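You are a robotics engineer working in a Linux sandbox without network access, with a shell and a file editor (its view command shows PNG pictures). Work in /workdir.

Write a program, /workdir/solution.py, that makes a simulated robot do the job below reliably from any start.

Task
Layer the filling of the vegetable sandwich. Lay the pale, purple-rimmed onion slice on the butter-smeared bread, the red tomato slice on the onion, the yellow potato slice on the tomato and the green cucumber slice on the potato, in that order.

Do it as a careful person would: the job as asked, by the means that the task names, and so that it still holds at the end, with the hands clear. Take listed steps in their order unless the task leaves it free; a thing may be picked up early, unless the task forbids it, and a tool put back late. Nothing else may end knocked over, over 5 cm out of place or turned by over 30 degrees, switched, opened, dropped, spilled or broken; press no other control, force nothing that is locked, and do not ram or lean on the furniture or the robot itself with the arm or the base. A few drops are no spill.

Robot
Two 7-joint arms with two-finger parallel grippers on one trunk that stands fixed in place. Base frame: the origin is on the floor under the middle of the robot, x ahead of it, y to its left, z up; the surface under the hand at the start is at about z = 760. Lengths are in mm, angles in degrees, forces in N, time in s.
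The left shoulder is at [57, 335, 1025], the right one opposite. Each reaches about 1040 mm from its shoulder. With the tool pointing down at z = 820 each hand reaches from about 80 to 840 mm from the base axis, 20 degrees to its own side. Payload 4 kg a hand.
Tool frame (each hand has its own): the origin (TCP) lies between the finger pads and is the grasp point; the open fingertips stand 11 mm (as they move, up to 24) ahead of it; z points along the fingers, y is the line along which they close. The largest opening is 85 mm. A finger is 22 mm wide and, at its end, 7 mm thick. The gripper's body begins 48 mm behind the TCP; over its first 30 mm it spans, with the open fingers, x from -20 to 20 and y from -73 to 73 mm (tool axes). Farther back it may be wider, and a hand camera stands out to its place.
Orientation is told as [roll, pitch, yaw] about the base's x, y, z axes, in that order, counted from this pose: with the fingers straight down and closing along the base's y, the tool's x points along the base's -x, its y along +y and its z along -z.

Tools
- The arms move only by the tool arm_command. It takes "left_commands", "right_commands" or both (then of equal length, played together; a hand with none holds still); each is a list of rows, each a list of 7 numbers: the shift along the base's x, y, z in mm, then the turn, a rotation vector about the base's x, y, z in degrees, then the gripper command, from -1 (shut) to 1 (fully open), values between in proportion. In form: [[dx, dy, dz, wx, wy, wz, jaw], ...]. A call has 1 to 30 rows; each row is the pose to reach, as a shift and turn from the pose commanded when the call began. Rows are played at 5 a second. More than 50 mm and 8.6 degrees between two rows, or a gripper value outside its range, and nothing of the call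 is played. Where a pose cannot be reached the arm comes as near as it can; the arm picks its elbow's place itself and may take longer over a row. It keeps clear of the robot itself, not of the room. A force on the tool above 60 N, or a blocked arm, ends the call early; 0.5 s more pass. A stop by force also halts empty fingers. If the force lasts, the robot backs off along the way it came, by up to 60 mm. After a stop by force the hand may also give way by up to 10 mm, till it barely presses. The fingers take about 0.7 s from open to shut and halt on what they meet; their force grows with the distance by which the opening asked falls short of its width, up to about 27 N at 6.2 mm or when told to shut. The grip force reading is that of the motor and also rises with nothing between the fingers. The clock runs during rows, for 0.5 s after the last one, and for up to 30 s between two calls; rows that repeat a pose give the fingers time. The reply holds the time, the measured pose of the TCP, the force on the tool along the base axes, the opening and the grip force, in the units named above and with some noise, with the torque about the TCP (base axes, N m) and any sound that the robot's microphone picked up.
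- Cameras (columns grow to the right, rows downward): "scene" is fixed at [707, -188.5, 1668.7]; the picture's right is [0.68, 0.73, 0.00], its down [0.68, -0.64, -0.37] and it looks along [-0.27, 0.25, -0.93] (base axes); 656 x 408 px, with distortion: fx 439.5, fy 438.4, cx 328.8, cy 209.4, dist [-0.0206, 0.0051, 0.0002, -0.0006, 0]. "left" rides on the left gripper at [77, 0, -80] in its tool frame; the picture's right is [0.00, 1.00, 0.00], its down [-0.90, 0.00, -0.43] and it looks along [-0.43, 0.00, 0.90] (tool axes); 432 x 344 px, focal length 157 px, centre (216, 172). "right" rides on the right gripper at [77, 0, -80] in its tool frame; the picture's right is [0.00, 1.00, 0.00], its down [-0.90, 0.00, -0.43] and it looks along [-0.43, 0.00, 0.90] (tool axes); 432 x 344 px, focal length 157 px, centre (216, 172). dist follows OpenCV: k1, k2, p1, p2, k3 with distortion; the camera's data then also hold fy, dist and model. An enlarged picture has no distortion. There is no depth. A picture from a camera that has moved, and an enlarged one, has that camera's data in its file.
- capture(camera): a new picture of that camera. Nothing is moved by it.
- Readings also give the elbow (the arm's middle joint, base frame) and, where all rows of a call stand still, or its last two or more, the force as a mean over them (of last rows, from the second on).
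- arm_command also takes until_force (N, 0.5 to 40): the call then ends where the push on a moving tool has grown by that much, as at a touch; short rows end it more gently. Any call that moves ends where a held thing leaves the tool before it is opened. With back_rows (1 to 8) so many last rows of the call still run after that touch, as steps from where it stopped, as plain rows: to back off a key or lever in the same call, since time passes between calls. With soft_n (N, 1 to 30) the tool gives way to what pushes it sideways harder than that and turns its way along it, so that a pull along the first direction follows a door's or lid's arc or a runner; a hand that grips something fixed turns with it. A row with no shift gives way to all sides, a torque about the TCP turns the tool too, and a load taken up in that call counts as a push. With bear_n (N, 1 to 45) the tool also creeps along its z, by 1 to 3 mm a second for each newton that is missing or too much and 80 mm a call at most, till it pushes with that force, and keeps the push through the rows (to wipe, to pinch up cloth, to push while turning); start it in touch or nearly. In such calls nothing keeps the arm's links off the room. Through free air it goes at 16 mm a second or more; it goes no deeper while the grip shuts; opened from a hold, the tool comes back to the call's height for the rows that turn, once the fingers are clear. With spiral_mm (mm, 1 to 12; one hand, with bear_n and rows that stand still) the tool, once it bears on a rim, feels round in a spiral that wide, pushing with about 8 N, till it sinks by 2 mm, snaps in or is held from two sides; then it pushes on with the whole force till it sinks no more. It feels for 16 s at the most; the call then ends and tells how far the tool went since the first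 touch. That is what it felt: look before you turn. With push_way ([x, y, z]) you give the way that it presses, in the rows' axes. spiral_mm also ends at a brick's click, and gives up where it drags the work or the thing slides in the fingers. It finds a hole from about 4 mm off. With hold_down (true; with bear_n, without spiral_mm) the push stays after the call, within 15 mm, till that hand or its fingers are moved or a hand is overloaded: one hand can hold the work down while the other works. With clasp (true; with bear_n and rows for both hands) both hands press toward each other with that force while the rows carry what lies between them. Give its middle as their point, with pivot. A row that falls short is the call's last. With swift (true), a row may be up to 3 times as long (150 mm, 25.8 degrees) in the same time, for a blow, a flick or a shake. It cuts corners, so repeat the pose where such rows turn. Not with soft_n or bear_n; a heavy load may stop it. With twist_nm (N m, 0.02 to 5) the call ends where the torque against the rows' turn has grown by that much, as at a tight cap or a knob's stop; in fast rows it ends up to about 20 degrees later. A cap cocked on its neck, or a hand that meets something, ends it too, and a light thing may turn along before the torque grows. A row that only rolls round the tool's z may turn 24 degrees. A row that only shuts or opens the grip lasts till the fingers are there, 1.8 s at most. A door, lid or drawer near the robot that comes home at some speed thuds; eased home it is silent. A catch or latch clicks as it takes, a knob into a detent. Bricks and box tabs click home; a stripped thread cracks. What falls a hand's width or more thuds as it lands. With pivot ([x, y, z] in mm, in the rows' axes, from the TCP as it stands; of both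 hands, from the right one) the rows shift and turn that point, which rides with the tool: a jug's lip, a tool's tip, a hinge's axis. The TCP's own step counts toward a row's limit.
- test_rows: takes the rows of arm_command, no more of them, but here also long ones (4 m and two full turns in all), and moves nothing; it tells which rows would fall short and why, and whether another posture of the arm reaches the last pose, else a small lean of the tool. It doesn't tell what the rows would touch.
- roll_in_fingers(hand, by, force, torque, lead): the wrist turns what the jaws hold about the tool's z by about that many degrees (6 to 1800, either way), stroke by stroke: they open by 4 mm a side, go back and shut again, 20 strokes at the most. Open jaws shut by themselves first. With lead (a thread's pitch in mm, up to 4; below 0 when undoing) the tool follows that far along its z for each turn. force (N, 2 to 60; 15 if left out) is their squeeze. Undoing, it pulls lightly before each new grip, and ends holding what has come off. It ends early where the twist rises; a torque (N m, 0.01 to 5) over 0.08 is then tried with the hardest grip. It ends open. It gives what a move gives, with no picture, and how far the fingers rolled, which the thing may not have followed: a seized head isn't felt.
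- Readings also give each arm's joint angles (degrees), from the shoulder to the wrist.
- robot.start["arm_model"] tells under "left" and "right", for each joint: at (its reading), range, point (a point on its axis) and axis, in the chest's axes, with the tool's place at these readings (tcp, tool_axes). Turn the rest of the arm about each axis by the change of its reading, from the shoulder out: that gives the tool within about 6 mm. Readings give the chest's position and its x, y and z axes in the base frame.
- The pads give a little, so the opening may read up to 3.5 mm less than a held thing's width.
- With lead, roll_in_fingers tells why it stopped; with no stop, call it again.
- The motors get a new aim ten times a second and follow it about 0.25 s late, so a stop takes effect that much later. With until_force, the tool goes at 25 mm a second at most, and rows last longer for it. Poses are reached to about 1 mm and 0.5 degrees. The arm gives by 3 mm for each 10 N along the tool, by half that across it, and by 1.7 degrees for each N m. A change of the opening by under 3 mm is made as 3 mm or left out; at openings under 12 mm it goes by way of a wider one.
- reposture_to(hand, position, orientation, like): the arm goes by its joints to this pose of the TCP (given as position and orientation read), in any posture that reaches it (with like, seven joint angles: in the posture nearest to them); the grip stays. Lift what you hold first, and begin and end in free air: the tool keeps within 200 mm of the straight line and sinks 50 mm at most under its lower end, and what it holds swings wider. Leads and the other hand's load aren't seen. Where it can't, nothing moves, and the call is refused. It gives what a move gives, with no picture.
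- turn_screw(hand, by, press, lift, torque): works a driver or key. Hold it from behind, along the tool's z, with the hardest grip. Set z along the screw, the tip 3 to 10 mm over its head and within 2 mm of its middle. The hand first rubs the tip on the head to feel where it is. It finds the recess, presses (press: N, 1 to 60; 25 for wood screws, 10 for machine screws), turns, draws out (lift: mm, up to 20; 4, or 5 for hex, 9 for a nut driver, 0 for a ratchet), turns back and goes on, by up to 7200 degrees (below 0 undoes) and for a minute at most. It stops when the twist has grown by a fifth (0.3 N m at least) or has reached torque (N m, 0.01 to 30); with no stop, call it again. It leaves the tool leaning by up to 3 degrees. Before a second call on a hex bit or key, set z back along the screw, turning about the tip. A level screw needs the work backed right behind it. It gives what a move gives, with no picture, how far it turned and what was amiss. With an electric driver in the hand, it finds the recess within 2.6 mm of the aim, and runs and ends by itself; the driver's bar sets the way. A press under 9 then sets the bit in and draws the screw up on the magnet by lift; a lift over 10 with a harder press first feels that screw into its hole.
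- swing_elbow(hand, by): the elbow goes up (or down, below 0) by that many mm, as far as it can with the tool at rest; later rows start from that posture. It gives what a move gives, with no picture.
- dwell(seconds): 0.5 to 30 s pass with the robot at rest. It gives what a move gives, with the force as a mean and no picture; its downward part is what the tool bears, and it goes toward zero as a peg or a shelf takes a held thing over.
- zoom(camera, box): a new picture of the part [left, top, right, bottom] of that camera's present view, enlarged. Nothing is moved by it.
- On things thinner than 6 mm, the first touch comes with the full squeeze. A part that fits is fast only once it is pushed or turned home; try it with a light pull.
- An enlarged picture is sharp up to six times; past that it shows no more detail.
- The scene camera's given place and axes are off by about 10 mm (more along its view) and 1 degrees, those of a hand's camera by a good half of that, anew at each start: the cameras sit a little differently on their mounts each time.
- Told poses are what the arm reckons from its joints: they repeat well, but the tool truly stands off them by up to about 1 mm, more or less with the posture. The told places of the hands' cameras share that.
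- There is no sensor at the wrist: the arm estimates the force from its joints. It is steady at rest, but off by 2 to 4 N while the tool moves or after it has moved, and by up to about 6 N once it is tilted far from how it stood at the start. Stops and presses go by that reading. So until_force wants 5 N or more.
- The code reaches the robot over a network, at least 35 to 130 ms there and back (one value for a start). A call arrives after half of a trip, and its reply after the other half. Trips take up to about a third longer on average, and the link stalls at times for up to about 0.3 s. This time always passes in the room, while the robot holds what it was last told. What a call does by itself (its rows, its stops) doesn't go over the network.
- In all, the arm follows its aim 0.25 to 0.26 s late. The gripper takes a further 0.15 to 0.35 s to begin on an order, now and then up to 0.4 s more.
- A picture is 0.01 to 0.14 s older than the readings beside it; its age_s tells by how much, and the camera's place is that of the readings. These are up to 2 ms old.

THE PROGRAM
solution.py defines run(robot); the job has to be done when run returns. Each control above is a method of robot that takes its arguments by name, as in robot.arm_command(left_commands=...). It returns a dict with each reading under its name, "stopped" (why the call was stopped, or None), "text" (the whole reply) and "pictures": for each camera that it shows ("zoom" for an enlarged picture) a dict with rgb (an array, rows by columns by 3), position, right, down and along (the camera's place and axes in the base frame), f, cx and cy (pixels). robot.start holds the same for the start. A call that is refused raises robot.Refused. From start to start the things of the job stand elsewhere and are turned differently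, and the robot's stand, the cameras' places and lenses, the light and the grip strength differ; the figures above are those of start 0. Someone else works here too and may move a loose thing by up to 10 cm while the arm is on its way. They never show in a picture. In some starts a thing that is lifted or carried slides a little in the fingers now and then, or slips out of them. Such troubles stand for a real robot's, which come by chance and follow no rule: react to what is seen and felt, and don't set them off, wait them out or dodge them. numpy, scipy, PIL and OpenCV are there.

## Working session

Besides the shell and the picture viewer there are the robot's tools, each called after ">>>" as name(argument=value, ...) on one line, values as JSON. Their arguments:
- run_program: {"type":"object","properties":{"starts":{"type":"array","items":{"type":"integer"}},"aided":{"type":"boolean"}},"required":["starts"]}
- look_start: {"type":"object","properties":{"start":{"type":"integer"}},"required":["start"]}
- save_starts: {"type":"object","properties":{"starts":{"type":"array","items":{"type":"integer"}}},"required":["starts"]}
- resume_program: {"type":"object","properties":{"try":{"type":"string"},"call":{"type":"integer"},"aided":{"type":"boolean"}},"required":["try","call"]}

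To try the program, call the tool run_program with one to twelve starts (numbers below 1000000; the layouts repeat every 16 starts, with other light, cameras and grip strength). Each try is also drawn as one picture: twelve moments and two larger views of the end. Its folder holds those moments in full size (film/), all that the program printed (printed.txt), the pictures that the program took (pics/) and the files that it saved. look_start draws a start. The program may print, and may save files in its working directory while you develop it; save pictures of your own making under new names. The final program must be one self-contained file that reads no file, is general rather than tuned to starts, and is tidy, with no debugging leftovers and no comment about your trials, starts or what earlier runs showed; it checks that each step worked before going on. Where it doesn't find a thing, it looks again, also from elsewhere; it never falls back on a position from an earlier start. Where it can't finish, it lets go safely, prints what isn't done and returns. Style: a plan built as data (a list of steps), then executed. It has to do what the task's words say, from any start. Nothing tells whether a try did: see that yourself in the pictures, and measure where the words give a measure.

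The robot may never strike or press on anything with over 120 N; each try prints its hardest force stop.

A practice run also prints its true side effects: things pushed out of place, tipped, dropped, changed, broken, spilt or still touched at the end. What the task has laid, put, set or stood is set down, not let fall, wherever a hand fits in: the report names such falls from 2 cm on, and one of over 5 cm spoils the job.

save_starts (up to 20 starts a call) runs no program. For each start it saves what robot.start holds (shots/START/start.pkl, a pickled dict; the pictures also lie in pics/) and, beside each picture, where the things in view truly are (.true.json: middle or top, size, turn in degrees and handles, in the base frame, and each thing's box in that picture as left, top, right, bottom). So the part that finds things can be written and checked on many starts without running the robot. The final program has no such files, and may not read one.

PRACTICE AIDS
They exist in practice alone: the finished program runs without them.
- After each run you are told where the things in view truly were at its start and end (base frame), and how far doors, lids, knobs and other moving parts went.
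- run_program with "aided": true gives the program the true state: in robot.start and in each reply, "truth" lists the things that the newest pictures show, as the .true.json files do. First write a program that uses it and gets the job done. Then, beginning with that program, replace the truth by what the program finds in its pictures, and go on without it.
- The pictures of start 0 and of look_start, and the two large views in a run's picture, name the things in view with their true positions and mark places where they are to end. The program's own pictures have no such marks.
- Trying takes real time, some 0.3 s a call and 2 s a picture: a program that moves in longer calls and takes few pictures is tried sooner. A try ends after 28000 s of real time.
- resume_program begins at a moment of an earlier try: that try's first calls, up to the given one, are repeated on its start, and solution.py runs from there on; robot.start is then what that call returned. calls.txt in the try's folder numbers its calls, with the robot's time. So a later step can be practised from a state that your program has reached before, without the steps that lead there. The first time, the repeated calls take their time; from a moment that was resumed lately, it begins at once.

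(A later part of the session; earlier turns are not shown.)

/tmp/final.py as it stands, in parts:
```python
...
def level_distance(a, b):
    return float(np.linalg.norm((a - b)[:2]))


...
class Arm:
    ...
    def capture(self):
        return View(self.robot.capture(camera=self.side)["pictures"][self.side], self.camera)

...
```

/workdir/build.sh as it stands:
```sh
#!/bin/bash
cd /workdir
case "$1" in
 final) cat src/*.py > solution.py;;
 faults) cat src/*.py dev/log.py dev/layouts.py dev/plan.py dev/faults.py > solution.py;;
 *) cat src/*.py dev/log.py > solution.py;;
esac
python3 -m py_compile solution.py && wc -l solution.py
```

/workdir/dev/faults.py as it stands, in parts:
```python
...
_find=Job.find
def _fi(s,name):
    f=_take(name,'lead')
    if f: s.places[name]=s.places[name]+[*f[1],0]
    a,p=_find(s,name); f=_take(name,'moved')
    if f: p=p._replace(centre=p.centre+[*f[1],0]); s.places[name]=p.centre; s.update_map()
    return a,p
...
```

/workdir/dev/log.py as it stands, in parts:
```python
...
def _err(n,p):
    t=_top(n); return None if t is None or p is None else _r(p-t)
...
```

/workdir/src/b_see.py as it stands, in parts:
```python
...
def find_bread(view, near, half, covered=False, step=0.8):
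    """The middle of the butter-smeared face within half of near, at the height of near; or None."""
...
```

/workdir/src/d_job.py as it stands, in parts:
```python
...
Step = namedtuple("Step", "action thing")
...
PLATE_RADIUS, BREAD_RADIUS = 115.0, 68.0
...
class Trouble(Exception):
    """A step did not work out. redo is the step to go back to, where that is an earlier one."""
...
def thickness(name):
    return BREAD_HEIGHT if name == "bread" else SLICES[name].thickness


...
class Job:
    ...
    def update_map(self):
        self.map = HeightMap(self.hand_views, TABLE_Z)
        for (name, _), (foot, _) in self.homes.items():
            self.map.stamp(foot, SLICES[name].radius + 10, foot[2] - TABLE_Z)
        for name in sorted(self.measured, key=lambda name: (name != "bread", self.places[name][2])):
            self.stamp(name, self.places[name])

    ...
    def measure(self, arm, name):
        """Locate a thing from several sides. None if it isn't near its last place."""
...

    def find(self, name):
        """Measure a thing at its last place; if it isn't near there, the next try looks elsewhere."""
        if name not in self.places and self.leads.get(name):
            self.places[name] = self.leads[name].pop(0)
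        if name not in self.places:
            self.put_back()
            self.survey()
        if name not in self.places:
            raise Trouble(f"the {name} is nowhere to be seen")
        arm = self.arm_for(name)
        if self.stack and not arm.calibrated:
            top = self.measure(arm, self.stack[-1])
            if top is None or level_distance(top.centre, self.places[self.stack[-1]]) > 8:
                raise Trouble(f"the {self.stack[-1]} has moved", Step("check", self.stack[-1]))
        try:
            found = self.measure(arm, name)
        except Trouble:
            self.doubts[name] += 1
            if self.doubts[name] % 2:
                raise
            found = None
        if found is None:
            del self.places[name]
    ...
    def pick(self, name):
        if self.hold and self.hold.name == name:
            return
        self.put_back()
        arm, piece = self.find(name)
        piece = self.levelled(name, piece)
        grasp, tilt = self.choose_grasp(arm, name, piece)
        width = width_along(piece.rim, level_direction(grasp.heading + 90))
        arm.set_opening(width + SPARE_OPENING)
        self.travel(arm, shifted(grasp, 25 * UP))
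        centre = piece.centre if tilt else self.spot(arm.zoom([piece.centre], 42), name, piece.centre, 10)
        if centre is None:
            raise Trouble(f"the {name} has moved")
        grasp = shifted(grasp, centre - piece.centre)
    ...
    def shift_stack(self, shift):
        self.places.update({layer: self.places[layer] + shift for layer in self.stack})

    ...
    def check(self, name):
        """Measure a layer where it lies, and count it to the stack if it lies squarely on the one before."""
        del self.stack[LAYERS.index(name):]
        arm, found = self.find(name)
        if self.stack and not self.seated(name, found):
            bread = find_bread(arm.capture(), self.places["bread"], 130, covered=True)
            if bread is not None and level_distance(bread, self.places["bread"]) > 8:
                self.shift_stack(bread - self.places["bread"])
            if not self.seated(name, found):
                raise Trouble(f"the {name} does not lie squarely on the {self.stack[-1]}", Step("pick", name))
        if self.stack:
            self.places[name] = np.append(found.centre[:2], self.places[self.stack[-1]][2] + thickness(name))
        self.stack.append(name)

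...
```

>>> run_program(starts=[355,362,367,358,361,352], aided=true)

```text
start 355: the program ran to its end; ended at 571 s after 381 calls; force stops 0; side effects: none; picture: runs/021_start355/film.png
truly, at the start (base frame, mm): onion slice middle [608.0, -349.0, 764.0], turned -57.0 degrees; butter-smeared bread slice middle [512.0, -33.0, 786.0]; tomato slice middle [722.0, 277.0, 764.0], turned 95.0 degrees; boiled potato slice middle [459.0, 101.0, 764.0], turned -31.0 degrees; cucumber slice middle [817.0, -3.0, 763.0], turned 96.0 degrees; steel butter spoon middle [503.0, -231.0, 766.0], turned 77.0 degrees; bread slice middle [498.0, -38.0, 773.0]; speckled side plate middle [496.0, -41.0, 769.0], turned -90.0 degrees; steel plate of salad slices middle [540.0, 405.0, 769.0], turned -90.0 degrees; tomato ketchup bottle flip lid middle [875.0, -350.0, 960.0], turned to -0.0 degrees (shut 0.0, open 150.0); block of soft butter middle [835.0, 261.0, 777.0]; steel butter dish middle [835.0, 260.0, 767.0], turned -90.0 degrees; tiny steel salt bowl middle [852.0, -255.0, 774.0], turned -90.0 degrees; steel bowl of green chutney middle [878.0, 100.0, 782.0], turned -90.0 degrees; tomato ketchup bottle middle [875.0, -350.0, 858.0], turned -98.0 degrees
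truly, at the end (base frame, mm): onion slice middle [511.0, -33.0, 795.0], turned -21.0 degrees; butter-smeared bread slice middle [512.0, -33.0, 785.0]; tomato slice middle [512.0, -31.0, 803.0], turned 76.0 degrees; boiled potato slice middle [513.0, -32.0, 812.0], turned -20.0 degrees; cucumber slice middle [513.0, -33.0, 819.0], turned 113.0 degrees; steel plate of salad slices middle [540.0, 405.0, 769.0], turned -90.0 degrees; lunch box lid middle [730.0, -523.0, 827.0], turned to -0.0 degrees (shut 0.0, open 105.0); steel plate of onion and potato middle [540.0, 660.0, 769.0], turned -90.0 degrees; lunch box middle [730.0, -520.0, 782.0], turned -2.0 degrees; sandwich press lid middle [607.0, -795.0, 853.0], turned to -0.0 degrees (shut 0.0, open 100.0); tomato ketchup bottle flip lid middle [875.0, -350.0, 960.0], turned to -0.0 degrees (shut 0.0, open 150.0); steel butter spoon middle [503.0, -231.0, 766.0], turned 77.0 degrees; bread slice middle [812.0, 468.0, 786.0]; bread slice middle [809.0, 470.0, 773.0]; plate of spare bread middle [810.0, 470.0, 769.0], turned -50.0 degrees; sandwich press middle [584.0, -795.0, 794.0], turned 90.0 degrees
truly, parts that move: tomato ketchup bottle flip lid turns from 0 (shut) to 150 (open) degrees: -0 at the start, -0 to -0 on the way, -0 at the end; lunch box lid turns from 0 (shut) to 105 (open) degrees: -0 at the start, -0 to -0 on the way, -0 at the end; sandwich press lid turns from 0 (shut) to 100 (open) degrees: -0 at the start, -0 to -0 on the way, -0 at the end; dial turns from 0 (shut) to 355 (open) degrees: 0 at the start, 0 to 0 on the way, 0 at the end
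lay tomato: the onion has moved
check cucumber: the cucumber does not lie squarely on the potato
Done: onion, tomato, potato and cucumber lie on the buttered bread in that order.

start 362: the program ran to its end; ended at 482 s after 355 calls; force stops 0; side effects: none; picture: runs/021_start362/film.png
truly, at the start (base frame, mm): onion slice middle [671.0, -221.0, 764.0], turned 104.0 degrees; butter-smeared bread slice middle [462.0, -83.0, 786.0]; tomato slice middle [372.0, 65.0, 764.0], turned 80.0 degrees; boiled potato slice middle [463.0, 128.0, 764.0], turned 36.0 degrees; cucumber slice middle [595.0, 17.0, 763.0], turned 108.0 degrees; steel butter spoon middle [453.0, -281.0, 766.0], turned 77.0 degrees; bread slice middle [448.0, -88.0, 773.0]; speckled side plate middle [446.0, -91.0, 769.0], turned -90.0 degrees; steel plate of salad slices middle [490.0, 355.0, 769.0], turned -90.0 degrees; block of soft butter middle [785.0, 211.0, 777.0]; steel butter dish middle [785.0, 210.0, 767.0], turned -90.0 degrees; steel bowl of green chutney middle [828.0, 50.0, 782.0], turned -90.0 degrees; tiny steel salt bowl middle [802.0, -305.0, 774.0], turned -90.0 degrees; small steel dip bowl middle [838.0, -200.0, 778.0], turned -90.0 degrees; tomato ketchup bottle middle [825.0, -400.0, 858.0], turned -98.0 degrees; bread slice middle [762.0, 418.0, 786.0]
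truly, at the end (base frame, mm): onion slice middle [461.0, -81.0, 795.0], turned -179.0 degrees; butter-smeared bread slice middle [462.0, -83.0, 785.0]; tomato slice middle [460.0, -81.0, 803.0], turned 140.0 degrees; boiled potato slice middle [461.0, -82.0, 812.0], turned -45.0 degrees; cucumber slice middle [461.0, -81.0, 819.0], turned 107.0 degrees; lunch box lid middle [680.0, -573.0, 827.0], turned to -0.0 degrees (shut 0.0, open 105.0); steel plate of salad slices middle [490.0, 355.0, 769.0], turned -90.0 degrees; steel plate of onion and potato middle [490.0, 610.0, 769.0], turned -90.0 degrees; lunch box middle [680.0, -570.0, 782.0], turned -2.0 degrees; steel butter spoon middle [453.0, -281.0, 766.0], turned 77.0 degrees; bread slice middle [762.0, 418.0, 786.0]; bread slice middle [759.0, 420.0, 773.0]; tomato ketchup bottle middle [825.0, -400.0, 858.0], turned -98.0 degrees; plate of spare bread middle [760.0, 420.0, 769.0], turned -50.0 degrees; steel chutney spoon middle [762.0, 571.0, 766.0], turned -6.0 degrees; sandwich press switch middle [671.0, -735.0, 788.0], turned to -7.0 degrees (shut -7.0, open 7.0)
truly, parts that move: lunch box lid turns from 0 (shut) to 105 (open) degrees: -0 at the start, -0 to -0 on the way, -0 at the end; dial turns from 0 (shut) to 355 (open) degrees: 0 at the start, 0 to 0 on the way, 0 at the end; sandwich press switch turns from -7 (shut) to 7 (open) degrees: -7 at the start, -7 to -7 on the way, -7 at the end
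lay onion: the bread has moved
lay potato: the potato is not in the fingers
Done: onion, tomato, potato and cucumber lie on the buttered bread in that order.

start 367: the program ran to its end; ended at 491 s after 338 calls; force stops 0; side effects: none; picture: runs/021_start367/film.png
truly, at the start (base frame, mm): onion slice middle [709.0, -17.0, 764.0], turned -92.0 degrees; butter-smeared bread slice middle [412.0, 17.0, 786.0]; tomato slice middle [505.0, 283.0, 764.0], turned 113.0 degrees; boiled potato slice middle [535.0, 46.0, 764.0], turned 168.0 degrees; cucumber slice middle [681.0, -152.0, 763.0], turned -137.0 degrees; steel butter spoon middle [403.0, -181.0, 766.0], turned 77.0 degrees; tomato ketchup bottle flip lid middle [775.0, -300.0, 960.0], turned to -0.0 degrees (shut 0.0, open 150.0); bread slice middle [398.0, 12.0, 773.0]; speckled side plate middle [396.0, 9.0, 769.0], turned -90.0 degrees; tiny steel salt bowl middle [752.0, -205.0, 774.0], turned -90.0 degrees; tomato ketchup bottle middle [775.0, -300.0, 858.0], turned -98.0 degrees; steel plate of salad slices middle [440.0, 455.0, 769.0], turned -90.0 degrees; block of soft butter middle [735.0, 311.0, 777.0]; steel butter dish middle [735.0, 310.0, 767.0], turned -90.0 degrees; small steel dip bowl middle [788.0, -100.0, 778.0], turned -90.0 degrees; lunch box lid middle [630.0, -473.0, 827.0], turned to -0.0 degrees (shut 0.0, open 105.0)
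truly, at the end (base frame, mm): onion slice middle [410.0, 18.0, 795.0], turned -27.0 degrees; butter-smeared bread slice middle [412.0, 17.0, 786.0]; tomato slice middle [411.0, 18.0, 803.0], turned 138.0 degrees; boiled potato slice middle [412.0, 17.0, 812.0], turned 82.0 degrees; cucumber slice middle [412.0, 17.0, 819.0], turned -78.0 degrees; lunch box lid middle [630.0, -473.0, 827.0], turned to -0.0 degrees (shut 0.0, open 105.0); steel plate of salad slices middle [440.0, 455.0, 769.0], turned -90.0 degrees; lunch box middle [630.0, -470.0, 782.0], turned -2.0 degrees; sandwich press switch middle [621.0, -635.0, 788.0], turned to -7.0 degrees (shut -7.0, open 7.0); tomato ketchup bottle flip lid middle [775.0, -300.0, 960.0], turned to -0.0 degrees (shut 0.0, open 150.0); bread slice middle [712.0, 518.0, 786.0]; sandwich press lid middle [507.0, -745.0, 853.0], turned to -0.0 degrees (shut 0.0, open 100.0); bread slice middle [709.0, 520.0, 773.0]; plate of spare bread middle [710.0, 520.0, 769.0], turned -50.0 degrees; dial middle [790.0, -430.0, 808.0], turned to 0.0 degrees (shut 0.0, open 355.0); sandwich press middle [484.0, -745.0, 794.0], turned 90.0 degrees
truly, parts that move: tomato ketchup bottle flip lid turns from 0 (shut) to 150 (open) degrees: -0 at the start, -0 to -0 on the way, -0 at the end; lunch box lid turns from 0 (shut) to 105 (open) degrees: -0 at the start, -0 to -0 on the way, -0 at the end; dial turns from 0 (shut) to 355 (open) degrees: 0 at the start, 0 to 0 on the way, 0 at the end; sandwich press switch turns from -7 (shut) to 7 (open) degrees: -7 at the start, -7 to -7 on the way, -7 at the end; sandwich press lid turns from 0 (shut) to 100 (open) degrees: -0 at the start, -0 to -0 on the way, -0 at the end
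pick tomato: the tomato has moved
lay potato: the tomato has moved
Done: onion, tomato, potato and cucumber lie on the buttered bread in that order.

start 358: the program ran to its end; ended at 572 s after 396 calls; force stops 0; side effects: none; picture: runs/021_start358/film.png
truly, at the start (base frame, mm): onion slice middle [581.0, -93.0, 764.0], turned -117.0 degrees; butter-smeared bread slice middle [462.0, -33.0, 786.0]; tomato slice middle [415.0, 200.0, 764.0], turned -158.0 degrees; boiled potato slice middle [415.0, 102.0, 764.0], turned 47.0 degrees; cucumber slice middle [567.0, 114.0, 763.0], turned 109.0 degrees; steel butter spoon middle [453.0, -231.0, 766.0], turned 77.0 degrees; bread slice middle [448.0, -38.0, 773.0]; speckled side plate middle [446.0, -41.0, 769.0], turned -90.0 degrees; steel plate of salad slices middle [490.0, 405.0, 769.0], turned -90.0 degrees; block of soft butter middle [785.0, 261.0, 777.0]; tiny steel salt bowl middle [802.0, -255.0, 774.0], turned -90.0 degrees; steel butter dish middle [785.0, 260.0, 767.0], turned -90.0 degrees; small steel dip bowl middle [838.0, -150.0, 778.0], turned -90.0 degrees; tomato ketchup bottle middle [825.0, -350.0, 858.0], turned -98.0 degrees; bread slice middle [762.0, 468.0, 786.0]; bread slice middle [759.0, 470.0, 773.0]
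truly, at the end (base frame, mm): onion slice middle [460.0, -32.0, 795.0], turned 13.0 degrees; butter-smeared bread slice middle [462.0, -33.0, 786.0]; tomato slice middle [461.0, -33.0, 803.0], turned -100.0 degrees; boiled potato slice middle [461.0, -32.0, 812.0], turned 89.0 degrees; cucumber slice middle [463.0, -34.0, 819.0], turned 75.0 degrees; lunch box lid middle [680.0, -523.0, 827.0], turned to -0.0 degrees (shut 0.0, open 105.0); steel plate of salad slices middle [490.0, 405.0, 769.0], turned -90.0 degrees; lunch box middle [680.0, -520.0, 782.0], turned -2.0 degrees; steel plate of onion and potato middle [490.0, 660.0, 769.0], turned -90.0 degrees; bread slice middle [762.0, 468.0, 786.0]; bread slice middle [759.0, 470.0, 773.0]; plate of spare bread middle [760.0, 470.0, 769.0], turned -50.0 degrees; sandwich press lid middle [557.0, -795.0, 853.0], turned to -0.0 degrees (shut 0.0, open 100.0); tomato ketchup bottle middle [825.0, -350.0, 858.0], turned -98.0 degrees; steel butter spoon middle [453.0, -231.0, 766.0], turned 77.0 degrees; dial middle [840.0, -480.0, 808.0], turned to 0.0 degrees (shut 0.0, open 355.0)
truly, parts that move: lunch box lid turns from 0 (shut) to 105 (open) degrees: -0 at the start, -0 to -0 on the way, -0 at the end; sandwich press lid turns from 0 (shut) to 100 (open) degrees: -0 at the start, -0 to -0 on the way, -0 at the end; dial turns from 0 (shut) to 355 (open) degrees: 0 at the start, 0 to 0 on the way, 0 at the end; tomato ketchup bottle flip lid turns from 0 (shut) to 150 (open) degrees: -0 at the start, -0 to -0 on the way, -0 at the end
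check onion: the onion does not lie squarely on the bread
lay onion: the bread has moved
lay cucumber: the potato has moved
Done: onion, tomato, potato and cucumber lie on the buttered bread in that order.

start 361: the program ran to its end; ended at 560 s after 396 calls; force stops 0; side effects: none; picture: runs/021_start361/film.png
truly, at the start (base frame, mm): onion slice middle [708.0, -264.0, 764.0], turned -35.0 degrees; butter-smeared bread slice middle [462.0, -33.0, 786.0]; tomato slice middle [615.0, 226.0, 764.0], turned 21.0 degrees; boiled potato slice middle [602.0, 81.0, 764.0], turned -98.0 degrees; cucumber slice middle [682.0, 125.0, 763.0], turned 102.0 degrees; bread slice middle [448.0, -38.0, 773.0]; speckled side plate middle [446.0, -40.0, 769.0], turned -90.0 degrees; steel plate of salad slices middle [490.0, 405.0, 769.0], turned -90.0 degrees; sandwich press lid middle [557.0, -795.0, 853.0], turned to -0.0 degrees (shut 0.0, open 100.0); sandwich press middle [534.0, -795.0, 794.0], turned 90.0 degrees; lunch box lid middle [680.0, -523.0, 827.0], turned to -0.0 degrees (shut 0.0, open 105.0)
truly, at the end (base frame, mm): onion slice middle [459.0, -32.0, 795.0], turned -34.0 degrees; butter-smeared bread slice middle [462.0, -33.0, 786.0]; tomato slice middle [460.0, -34.0, 803.0], turned -117.0 degrees; boiled potato slice middle [460.0, -34.0, 812.0], turned -121.0 degrees; cucumber slice middle [462.0, -34.0, 819.0], turned 108.0 degrees; lunch box lid middle [680.0, -523.0, 827.0], turned to -0.0 degrees (shut 0.0, open 105.0); steel plate of salad slices middle [490.0, 405.0, 769.0], turned -90.0 degrees; lunch box middle [680.0, -520.0, 782.0], turned -2.0 degrees; steel plate of onion and potato middle [490.0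, 660.0, 769.0], turned -90.0 degrees; tomato ketchup bottle flip lid middle [825.0, -350.0, 960.0], turned to -0.0 degrees (shut 0.0, open 150.0); bread slice middle [762.0, 468.0, 786.0]; bread slice middle [759.0, 470.0, 773.0]; plate of spare bread middle [760.0, 470.0, 769.0], turned -50.0 degrees; sandwich press lid middle [557.0, -795.0, 853.0], turned to -0.0 degrees (shut 0.0, open 100.0); tomato ketchup bottle middle [825.0, -350.0, 858.0], turned -98.0 degrees; steel butter spoon middle [453.0, -231.0, 766.0], turned 77.0 degrees
truly, parts that move: sandwich press lid turns from 0 (shut) to 100 (open) degrees: -0 at the start, -0 to -0 on the way, -0 at the end; lunch box lid turns from 0 (shut) to 105 (open) degrees: -0 at the start, -0 to -0 on the way, -0 at the end; tomato ketchup bottle flip lid turns from 0 (shut) to 150 (open) degrees: -0 at the start, -0 to -0 on the way, -0 at the end
lay tomato: the tomato is not in the fingers
pick tomato: the tomato is not where it was expected
lay potato: the tomato has moved
Done: onion, tomato, potato and cucumber lie on the buttered bread in that order.

start 352: the program ran to its end; ended at 557 s after 387 calls; force stops 0; side effects: none; picture: runs/021_start352/film.png
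truly, at the start (base frame, mm): onion slice middle [714.0, 34.0, 764.0], turned -94.0 degrees; butter-smeared bread slice middle [462.0, -33.0, 786.0]; tomato slice middle [595.0, 128.0, 764.0], turned -18.0 degrees; boiled potato slice middle [424.0, 117.0, 764.0], turned -96.0 degrees; cucumber slice middle [796.0, -19.0, 763.0], turned 112.0 degrees; steel butter spoon middle [453.0, -231.0, 766.0], turned 77.0 degrees; bread slice middle [448.0, -38.0, 773.0]; speckled side plate middle [446.0, -41.0, 769.0], turned -90.0 degrees; steel plate of salad slices middle [490.0, 405.0, 769.0], turned -90.0 degrees; tomato ketchup bottle flip lid middle [825.0, -350.0, 960.0], turned to -0.0 degrees (shut 0.0, open 150.0); tomato ketchup bottle middle [825.0, -350.0, 858.0], turned -98.0 degrees; tiny steel salt bowl middle [802.0, -255.0, 774.0], turned -90.0 degrees; block of soft butter middle [785.0, 261.0, 777.0]; steel butter dish middle [785.0, 260.0, 767.0], turned -90.0 degrees; lunch box lid middle [680.0, -523.0, 827.0], turned to -0.0 degrees (shut 0.0, open 105.0); small steel dip bowl middle [838.0, -150.0, 778.0], turned -90.0 degrees
truly, at the end (base frame, mm): onion slice middle [460.0, -32.0, 795.0], turned -85.0 degrees; butter-smeared bread slice middle [462.0, -33.0, 785.0]; tomato slice middle [462.0, -34.0, 803.0], turned -89.0 degrees; boiled potato slice middle [462.0, -34.0, 812.0], turned -97.0 degrees; cucumber slice middle [462.0, -35.0, 819.0], turned 24.0 degrees; lunch box lid middle [680.0, -523.0, 827.0], turned to -0.0 degrees (shut 0.0, open 105.0); steel plate of salad slices middle [490.0, 405.0, 769.0], turned -90.0 degrees; lunch box middle [680.0, -520.0, 782.0], turned -2.0 degrees; steel plate of onion and potato middle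 [490.0, 660.0, 769.0], turned -90.0 degrees; tomato ketchup bottle flip lid middle [825.0, -350.0, 960.0], turned to -0.0 degrees (shut 0.0, open 150.0); bread slice middle [762.0, 468.0, 786.0]; bread slice middle [759.0, 470.0, 773.0]; plate of spare bread middle [760.0, 470.0, 769.0], turned -50.0 degrees; sandwich press lid middle [557.0, -795.0, 853.0], turned to -0.0 degrees (shut 0.0, open 100.0); tomato ketchup bottle middle [825.0, -350.0, 858.0], turned -98.0 degrees; steel butter spoon middle [453.0, -231.0, 766.0], turned 77.0 degrees
truly, parts that move: tomato ketchup bottle flip lid turns from 0 (shut) to 150 (open) degrees: -0 at the start, -0 to -0 on the way, -0 at the end; lunch box lid turns from 0 (shut) to 105 (open) degrees: -0 at the start, -0 to -0 on the way, -0 at the end; sandwich press lid turns from 0 (shut) to 100 (open) degrees: -0 at the start, -0 to -0 on the way, -0 at the end; sandwich press switch turns from -7 (shut) to 7 (open) degrees: -7 at the start, -7 to -7 on the way, -7 at the end; dial turns from 0 (shut) to 355 (open) degrees: 0 at the start, 0 to 0 on the way, 0 at the end
check potato: the potato does not lie squarely on the tomato
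lay cucumber: the potato has moved
Done: onion, tomato, potato and cucumber lie on the buttered bread in that order.
```

```bash
cd /workdir && cat > dev/plan.py <<'E'
def _PLANF(k):
    P={3:{'tomato':('stack',(-60,-290))},
       10:{'onion':('stack',(170,-330))},
       12:{'cucumber':('stack',(-40,-300))},
       1:{'potato':('stack',(-40,-300))}}
    return P.get(k,{})
E
./build.sh faults
```

```text
1380 solution.py
```

>>> run_program(starts=[371,378,380,369], aided=true)

```text
start 371: the program crashed; ended at 412 s after 264 calls; force stops 0; side effects: none; picture: runs/022_start371/film.png
truly, at the start (base frame, mm): onion slice middle [608.0, -349.0, 764.0], turned -57.0 degrees; butter-smeared bread slice middle [512.0, -33.0, 786.0]; tomato slice middle [722.0, 277.0, 764.0], turned 95.0 degrees; boiled potato slice middle [459.0, 101.0, 764.0], turned -31.0 degrees; cucumber slice middle [817.0, -3.0, 763.0], turned 96.0 degrees; steel butter spoon middle [503.0, -231.0, 766.0], turned 77.0 degrees; steel plate of salad slices middle [540.0, 405.0, 769.0], turned -90.0 degrees; bread slice middle [498.0, -38.0, 773.0]; speckled side plate middle [496.0, -41.0, 769.0], turned -90.0 degrees; tomato ketchup bottle flip lid middle [875.0, -350.0, 960.0], turned to -0.0 degrees (shut 0.0, open 150.0); lunch box lid middle [730.0, -523.0, 827.0], turned to -0.0 degrees (shut 0.0, open 105.0)
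truly, at the end (base frame, mm): onion slice middle [608.0, -351.0, 764.0], turned -18.0 degrees; butter-smeared bread slice middle [512.0, -33.0, 786.0]; tomato slice middle [720.0, 275.0, 764.0], turned 95.0 degrees; boiled potato slice middle [459.0, 101.0, 764.0], turned -31.0 degrees; cucumber slice middle [817.0, -3.0, 763.0], turned 96.0 degrees; steel butter spoon middle [503.0, -231.0, 766.0], turned 77.0 degrees; lunch box lid middle [730.0, -523.0, 827.0], turned to -0.0 degrees (shut 0.0, open 105.0); lunch box middle [730.0, -520.0, 782.0], turned -2.0 degrees; tomato ketchup bottle middle [875.0, -350.0, 858.0], turned -98.0 degrees; tiny steel salt bowl middle [852.0, -255.0, 774.0], turned -90.0 degrees; tomato ketchup bottle flip lid middle [875.0, -350.0, 960.0], turned to -0.0 degrees (shut 0.0, open 150.0); steel plate of salad slices middle [540.0, 405.0, 769.0], turned -90.0 degrees; dial middle [890.0, -480.0, 808.0], turned to 0.0 degrees (shut 0.0, open 355.0); kitchen timer middle [890.0, -480.0, 777.0], turned -90.0 degrees; speckled side plate middle [496.0, -41.0, 769.0], turned -90.0 degrees; bread slice middle [498.0, -38.0, 773.0]
truly, parts that move: tomato ketchup bottle flip lid turns from 0 (shut) to 150 (open) degrees: -0 at the start, -0 to -0 on the way, -0 at the end; lunch box lid turns from 0 (shut) to 105 (open) degrees: -0 at the start, -0 to -0 on the way, -0 at the end; sandwich press lid turns from 0 (shut) to 100 (open) degrees: -0 at the start, -0 to -0 on the way, -0 at the end; sandwich press switch turns from -7 (shut) to 7 (open) degrees: -7 at the start, -7 to -7 on the way, -7 at the end; dial turns from 0 (shut) to 355 (open) degrees: 0 at the start, 0 to 0 on the way, 0 at the end
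lay tomato: the onion has moved
check onion: the onion is not where it was expected
check onion: the onion does not lie squarely on the bread
lay onion: the bread has moved
check bread: the bread is not where it was expected
Traceback (most recent call last):
  File "solution.py", line 1310, in run
    try: _run(_Proxy(robot))
         ~~~~^^^^^^^^^^^^^^^
  File "solution.py", line 1232, in run
    getattr(job, step.action)(*filter(None, [step.thing]))
    ~~~~~~~~~~~~~~~~~~~~~~~~~^^^^^^^^^^^^^^^^^^^^^^^^^^^^^
  File "solution.py", line 1281, in g
    try: return f(self,*a)
                ~^^^^^^^^^
  File "solution.py", line 1190, in check
    arm, found = self.find(name)
                 ~~~~~~~~~^^^^^^
  File "solution.py", line 1358, in _fi
    a,p=_find(s,name); f=_take(name,'moved')
        ~~~~~^^^^^^^^
  File "solution.py", line 995, in find
    self.put_back()
    ~~~~~~~~~~~~~^^
  File "solution.py", line 1161, in put_back
    self.set_down(foot, heading)
    ~~~~~~~~~~~~~^^^^^^^^^^^^^^^
  File "solution.py", line 1379, in _s2
    return _sd(s,foot+[*f[1],0] if f else foot,h)
  File "solution.py", line 1350, in g
    try: return f(s,*a)
                ~^^^^^^
  File "solution.py", line 1272, in g
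    r=f(*a,**k); after(r,*a,**k); return r
                 ~~~~~^^^^^^^^^^
  File "solution.py", line 1292, in <lambda>
    _wrap(Job,'set_down',lambda r,s,f,h:_p('   set down at',_r(f),'err',_err(s.stack[-1],f)))
                                                                             ~~~~~~~^^^^
IndexError: list index out of range

start 378: the program crashed; ended at 148 s after 92 calls; force stops 0; side effects: none; picture: runs/022_start378/film.png
truly, at the start (base frame, mm): onion slice middle [671.0, -221.0, 764.0], turned 104.0 degrees; butter-smeared bread slice middle [462.0, -83.0, 786.0]; tomato slice middle [372.0, 65.0, 764.0], turned 80.0 degrees; boiled potato slice middle [463.0, 128.0, 764.0], turned 36.0 degrees; cucumber slice middle [595.0, 17.0, 763.0], turned 108.0 degrees; steel plate of salad slices middle [490.0, 355.0, 769.0], turned -90.0 degrees; steel butter spoon middle [453.0, -281.0, 766.0], turned 77.0 degrees; bread slice middle [448.0, -88.0, 773.0]; speckled side plate middle [446.0, -91.0, 769.0], turned -90.0 degrees; block of soft butter middle [785.0, 211.0, 777.0]; steel butter dish middle [785.0, 210.0, 767.0], turned -90.0 degrees; tomato ketchup bottle flip lid middle [825.0, -400.0, 960.0], turned to -0.0 degrees (shut 0.0, open 150.0); bread slice middle [762.0, 418.0, 786.0]; bread slice middle [759.0, 420.0, 773.0]; plate of spare bread middle [760.0, 420.0, 769.0], turned -50.0 degrees; steel bowl of green chutney middle [828.0, 50.0, 782.0], turned -90.0 degrees
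truly, at the end (base frame, mm): onion slice middle [670.0, -221.0, 764.0], turned 104.0 degrees; butter-smeared bread slice middle [462.0, -83.0, 786.0]; tomato slice middle [372.0, 65.0, 764.0], turned 80.0 degrees; boiled potato slice middle [463.0, 128.0, 764.0], turned 36.0 degrees; cucumber slice middle [595.0, 17.0, 763.0], turned 108.0 degrees; tiny steel salt bowl middle [802.0, -305.0, 774.0], turned -90.0 degrees; small steel dip bowl middle [838.0, -200.0, 778.0], turned -90.0 degrees; steel butter spoon middle [453.0, -281.0, 766.0], turned 77.0 degrees; tomato ketchup bottle middle [825.0, -400.0, 858.0], turned -98.0 degrees; bread slice middle [448.0, -88.0, 773.0]; speckled side plate middle [446.0, -91.0, 769.0], turned -90.0 degrees; steel plate of salad slices middle [490.0, 355.0, 769.0], turned -90.0 degrees; steel plate of onion and potato middle [490.0, 610.0, 769.0], turned -90.0 degrees; steel bowl of green chutney middle [828.0, 50.0, 782.0], turned -90.0 degrees; lunch box lid middle [680.0, -573.0, 827.0], turned to -0.0 degrees (shut 0.0, open 105.0); lunch box middle [680.0, -570.0, 782.0], turned -2.0 degrees
truly, parts that move: tomato ketchup bottle flip lid turns from 0 (shut) to 150 (open) degrees: -0 at the start, -0 to -0 on the way, -0 at the end; lunch box lid turns from 0 (shut) to 105 (open) degrees: -0 at the start, -0 to -0 on the way, -0 at the end; dial turns from 0 (shut) to 355 (open) degrees: 0 at the start, 0 to 0 on the way, 0 at the end
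lay onion: the bread has moved
check bread: the bread is not where it was expected
Traceback (most recent call last):
  File "solution.py", line 1310, in run
    try: _run(_Proxy(robot))
         ~~~~^^^^^^^^^^^^^^^
  File "solution.py", line 1232, in run
    getattr(job, step.action)(*filter(None, [step.thing]))
    ~~~~~~~~~~~~~~~~~~~~~~~~~^^^^^^^^^^^^^^^^^^^^^^^^^^^^^
  File "solution.py", line 1281, in g
    try: return f(self,*a)
                ~^^^^^^^^^
  File "solution.py", line 1190, in check
    arm, found = self.find(name)
                 ~~~~~~~~~^^^^^^
  File "solution.py", line 1358, in _fi
    a,p=_find(s,name); f=_take(name,'moved')
        ~~~~~^^^^^^^^
  File "solution.py", line 995, in find
    self.put_back()
    ~~~~~~~~~~~~~^^
  File "solution.py", line 1161, in put_back
    self.set_down(foot, heading)
    ~~~~~~~~~~~~~^^^^^^^^^^^^^^^
  File "solution.py", line 1379, in _s2
    return _sd(s,foot+[*f[1],0] if f else foot,h)
  File "solution.py", line 1350, in g
    try: return f(s,*a)
                ~^^^^^^
  File "solution.py", line 1272, in g
    r=f(*a,**k); after(r,*a,**k); return r
                 ~~~~~^^^^^^^^^^
  File "solution.py", line 1292, in <lambda>
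    _wrap(Job,'set_down',lambda r,s,f,h:_p('   set down at',_r(f),'err',_err(s.stack[-1],f)))
                                                                             ~~~~~~~^^^^
IndexError: list index out of range

start 380: the program ran to its end; ended at 847 s after 535 calls; force stops 0; side effects: none; picture: runs/022_start380/film.png
truly, at the start (base frame, mm): onion slice middle [804.0, 7.0, 764.0], turned -1.0 degrees; butter-smeared bread slice middle [462.0, -33.0, 786.0]; tomato slice middle [382.0, 165.0, 764.0], turned -25.0 degrees; boiled potato slice middle [571.0, 102.0, 764.0], turned -164.0 degrees; cucumber slice middle [461.0, 146.0, 763.0], turned 96.0 degrees; bread slice middle [448.0, -38.0, 773.0]; speckled side plate middle [446.0, -40.0, 769.0], turned -90.0 degrees; steel butter spoon middle [453.0, -231.0, 766.0], turned 77.0 degrees; steel plate of salad slices middle [490.0, 405.0, 769.0], turned -90.0 degrees; block of soft butter middle [785.0, 261.0, 777.0]; steel butter dish middle [785.0, 260.0, 767.0], turned -90.0 degrees; bread slice middle [762.0, 468.0, 786.0]; bread slice middle [759.0, 470.0, 773.0]; plate of spare bread middle [760.0, 470.0, 769.0], turned -50.0 degrees; steel bowl of green chutney middle [828.0, 100.0, 782.0], turned -90.0 degrees
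truly, at the end (base frame, mm): onion slice middle [460.0, -31.0, 796.0], turned -130.0 degrees; butter-smeared bread slice middle [462.0, -33.0, 786.0]; tomato slice middle [461.0, -34.0, 803.0], turned -100.0 degrees; boiled potato slice middle [462.0, -35.0, 812.0], turned -102.0 degrees; cucumber slice middle [461.0, 147.0, 763.0], turned 96.0 degrees; lunch box lid middle [680.0, -523.0, 827.0], turned to -0.0 degrees (shut 0.0, open 105.0); steel plate of salad slices middle [490.0, 405.0, 769.0], turned -90.0 degrees; lunch box middle [680.0, -520.0, 782.0], turned -2.0 degrees; steel plate of onion and potato middle [490.0, 660.0, 769.0], turned -90.0 degrees; tomato ketchup bottle flip lid middle [825.0, -350.0, 960.0], turned to -0.0 degrees (shut 0.0, open 150.0); bread slice middle [762.0, 468.0, 786.0]; sandwich press switch middle [671.0, -685.0, 788.0], turned to -7.0 degrees (shut -7.0, open 7.0); bread slice middle [759.0, 470.0, 773.0]; plate of spare bread middle [760.0, 470.0, 769.0], turned -50.0 degrees; sandwich press lid middle [557.0, -795.0, 853.0], turned to -0.0 degrees (shut 0.0, open 100.0); tomato ketchup bottle middle [825.0, -350.0, 858.0], turned -98.0 degrees
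truly, parts that move: lunch box lid turns from 0 (shut) to 105 (open) degrees: -0 at the start, -0 to -0 on the way, -0 at the end; tomato ketchup bottle flip lid turns from 0 (shut) to 150 (open) degrees: -0 at the start, -0 to -0 on the way, -0 at the end; sandwich press switch turns from -7 (shut) to 7 (open) degrees: -7 at the start, -7 to -7 on the way, -7 at the end; sandwich press lid turns from 0 (shut) to 100 (open) degrees: -0 at the start, -0 to -0 on the way, -0 at the end; dial turns from 0 (shut) to 355 (open) degrees: 0 at the start, 0 to 0 on the way, 0 at the end
lay cucumber: the potato has moved
check potato: the potato is not where it was expected
check potato: the tomato has moved
check tomato: the views of the onion do not agree
check tomato: the views of the onion do not agree
check tomato: the right arm was stopped: the pose is out of its reach
check tomato: the right arm was stopped: the pose is out of its reach
check tomato: the views of the onion do not agree
check tomato: the right arm was stopped: the pose is out of its reach
check tomato: the right arm was stopped: the pose is out of its reach
check tomato: the views of the onion do not agree
check tomato: the right arm was stopped: the pose is out of its reach
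check tomato: the right arm was stopped: the pose is out of its reach
check tomato: the views of the onion do not agree
check tomato: the right arm was stopped: the pose is out of its reach
Not done: the tomato is not laid, the potato is not laid, the cucumber is not laid

start 369: the program ran to its end; ended at 648 s after 399 calls; force stops 0; side effects: none; picture: runs/022_start369/film.png
truly, at the start (base frame, mm): onion slice middle [733.0, -97.0, 764.0], turned -50.0 degrees; butter-smeared bread slice middle [462.0, -83.0, 786.0]; tomato slice middle [671.0, 103.0, 764.0], turned 160.0 degrees; boiled potato slice middle [384.0, 130.0, 764.0], turned 73.0 degrees; cucumber slice middle [473.0, 46.0, 763.0], turned 155.0 degrees; steel plate of salad slices middle [490.0, 355.0, 769.0], turned -90.0 degrees; steel butter spoon middle [453.0, -281.0, 766.0], turned 77.0 degrees; bread slice middle [448.0, -88.0, 773.0]; speckled side plate middle [446.0, -91.0, 769.0], turned -90.0 degrees; block of soft butter middle [785.0, 211.0, 777.0]; steel butter dish middle [785.0, 210.0, 767.0], turned -90.0 degrees; tomato ketchup bottle flip lid middle [825.0, -400.0, 960.0], turned to -0.0 degrees (shut 0.0, open 150.0); bread slice middle [762.0, 418.0, 786.0]; bread slice middle [759.0, 420.0, 773.0]; steel bowl of green chutney middle [828.0, 50.0, 782.0], turned -90.0 degrees; plate of spare bread middle [760.0, 420.0, 769.0], turned -50.0 degrees
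truly, at the end (base frame, mm): onion slice middle [459.0, -83.0, 796.0], turned -25.0 degrees; butter-smeared bread slice middle [462.0, -83.0, 786.0]; tomato slice middle [463.0, -80.0, 803.0], turned 95.0 degrees; boiled potato slice middle [384.0, 131.0, 764.0], turned 73.0 degrees; cucumber slice middle [473.0, 46.0, 763.0], turned 155.0 degrees; lunch box lid middle [680.0, -573.0, 827.0], turned to -0.0 degrees (shut 0.0, open 105.0); steel plate of salad slices middle [490.0, 355.0, 769.0], turned -90.0 degrees; steel plate of onion and potato middle [490.0, 610.0, 769.0], turned -90.0 degrees; lunch box middle [680.0, -570.0, 782.0], turned -2.0 degrees; steel butter spoon middle [453.0, -281.0, 766.0], turned 77.0 degrees; bread slice middle [762.0, 418.0, 786.0]; bread slice middle [759.0, 420.0, 773.0]; tomato ketchup bottle middle [825.0, -400.0, 858.0], turned -98.0 degrees; plate of spare bread middle [760.0, 420.0, 769.0], turned -50.0 degrees; steel chutney spoon middle [762.0, 571.0, 766.0], turned -6.0 degrees; dial middle [840.0, -530.0, 808.0], turned to 0.0 degrees (shut 0.0, open 355.0)
truly, parts that move: tomato ketchup bottle flip lid turns from 0 (shut) to 150 (open) degrees: -0 at the start, -0 to -0 on the way, -0 at the end; lunch box lid turns from 0 (shut) to 105 (open) degrees: -0 at the start, -0 to -0 on the way, -0 at the end; dial turns from 0 (shut) to 355 (open) degrees: 0 at the start, 0 to 0 on the way, 0 at the end; sandwich press switch turns from -7 (shut) to 7 (open) degrees: -7 at the start, -7 to -7 on the way, -7 at the end; sandwich press lid turns from 0 (shut) to 100 (open) degrees: -0 at the start, -0 to -0 on the way, -0 at the end
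lay potato: the tomato has moved
check tomato: the tomato is not where it was expected
check tomato: the tomato does not lie squarely on the onion
lay tomato: the onion has moved
check onion: the onion is not where it was expected
check onion: the right arm was stopped: the pose is out of its reach
check onion: the right arm was stopped: the pose is out of its reach
check onion: the right arm was stopped: the pose is out of its reach
check onion: the right arm was stopped: the pose is out of its reach
check onion: the views of the onion do not agree
check onion: the onion is not where it was expected
check onion: the onion is not where it was expected
check onion: the views of the onion do not agree
check onion: the onion is not where it was expected
check onion: the right arm was stopped: the pose is out of its reach
check onion: the onion is not where it was expected
Not done: the onion is not laid, the tomato is not laid, the potato is not laid, the cucumber is not laid
```

```bash
cd /workdir && cp -r src keep/src_022 && python3 - <<'E'
def sub(f,a,b):
    s=open(f).read(); assert s.count(a)==1,(f,a); open(f,'w').write(s.replace(a,b))
f='src/d_job.py'
sub(f,'''    def find(self, name):
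        """Measure a thing at its last place; if it isn't near there, the next try looks elsewhere."""
''','''    def find(self, name, target=None):
        """Measure a thing at its last place; if it isn't near there, the next try looks elsewhere.

        A camera that has not been used yet is calibrated on target first.
        """
''')
sub(f,'''        if self.stack and not arm.calibrated:
            top = self.measure(arm, self.stack[-1])
            if top is None or level_distance(top.centre, self.places[self.stack[-1]]) > 8:
                raise Trouble(f"the {self.stack[-1]} has moved", Step("check", self.stack[-1]))
''','''        if target and not arm.calibrated and level_distance(self.places[name], self.places[target]) > BREAD_RADIUS:
            top = self.measure(arm, target)
            if top is None or level_distance(top.centre, self.places[target]) > 8:
                raise Trouble(f"the {target} has moved", Step("check", target))
''')
sub(f,'''        arm, piece = self.find(name)
        piece = self.levelled''','''        arm, piece = self.find(name, self.stack[-1])
        piece = self.levelled''')
sub(f,'''            bread = find_bread(arm.capture(), self.places["bread"], 130, covered=True)
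''','''            near = self.places["bread"]
            if found.centre[2] > near[2] + thickness(name) - 3:
                near = np.append(found.centre[:2], near[2])
            bread = find_bread(arm.capture(), near, 130, covered=True)
''')
sub('dev/log.py',"_err(s.stack[-1],f)))","_err(s.stack[-1],f) if s.stack else ''))")
sub('dev/faults.py','def _fi(s,name):','def _fi(s,name,*t):')
sub('dev/faults.py','a,p=_find(s,name);','a,p=_find(s,name,*t);')
E
grep -n "find" dev/log.py; awk 'length>120{print FILENAME": "FNR": "length}' src/*.py; ./build.sh faults; sed -n 1,400p runs/022_start371/log.txt | grep -nE "^(>>|##|!!)|check|lay |pick " | head -40
```

```text
1386 solution.py
4:  29.5 == check bread try 0
10:  67.3 == pick onion try 0
17: 129.2 == lay onion try 0
21: 143.9 == check onion try 0
24: 151.8 == pick tomato try 0
37: 240.1 == lay tomato try 0
41: 252.9 == check onion try 0
45: 258.1 == check onion try 1
53: 315.2 == pick onion try 0
62: 383.9 == lay onion try 0
66: 392.6 == check bread try 0
71: 397.9 == check bread try 1
83:  File "solution.py", line 1190, in check
```

```bash
cd /workdir && python3 - <<'E'
def sub(f,a,b):
    s=open(f).read(); assert s.count(a)==1,(f,a); open(f,'w').write(s.replace(a,b))
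sub('src/d_job.py','''                self.shift_stack(bread - self.places["bread"])
''','''                self.shift_stack(bread - self.places["bread"])
                self.update_map()
''')
E
./build.sh faults
```

```text
1387 solution.py
```

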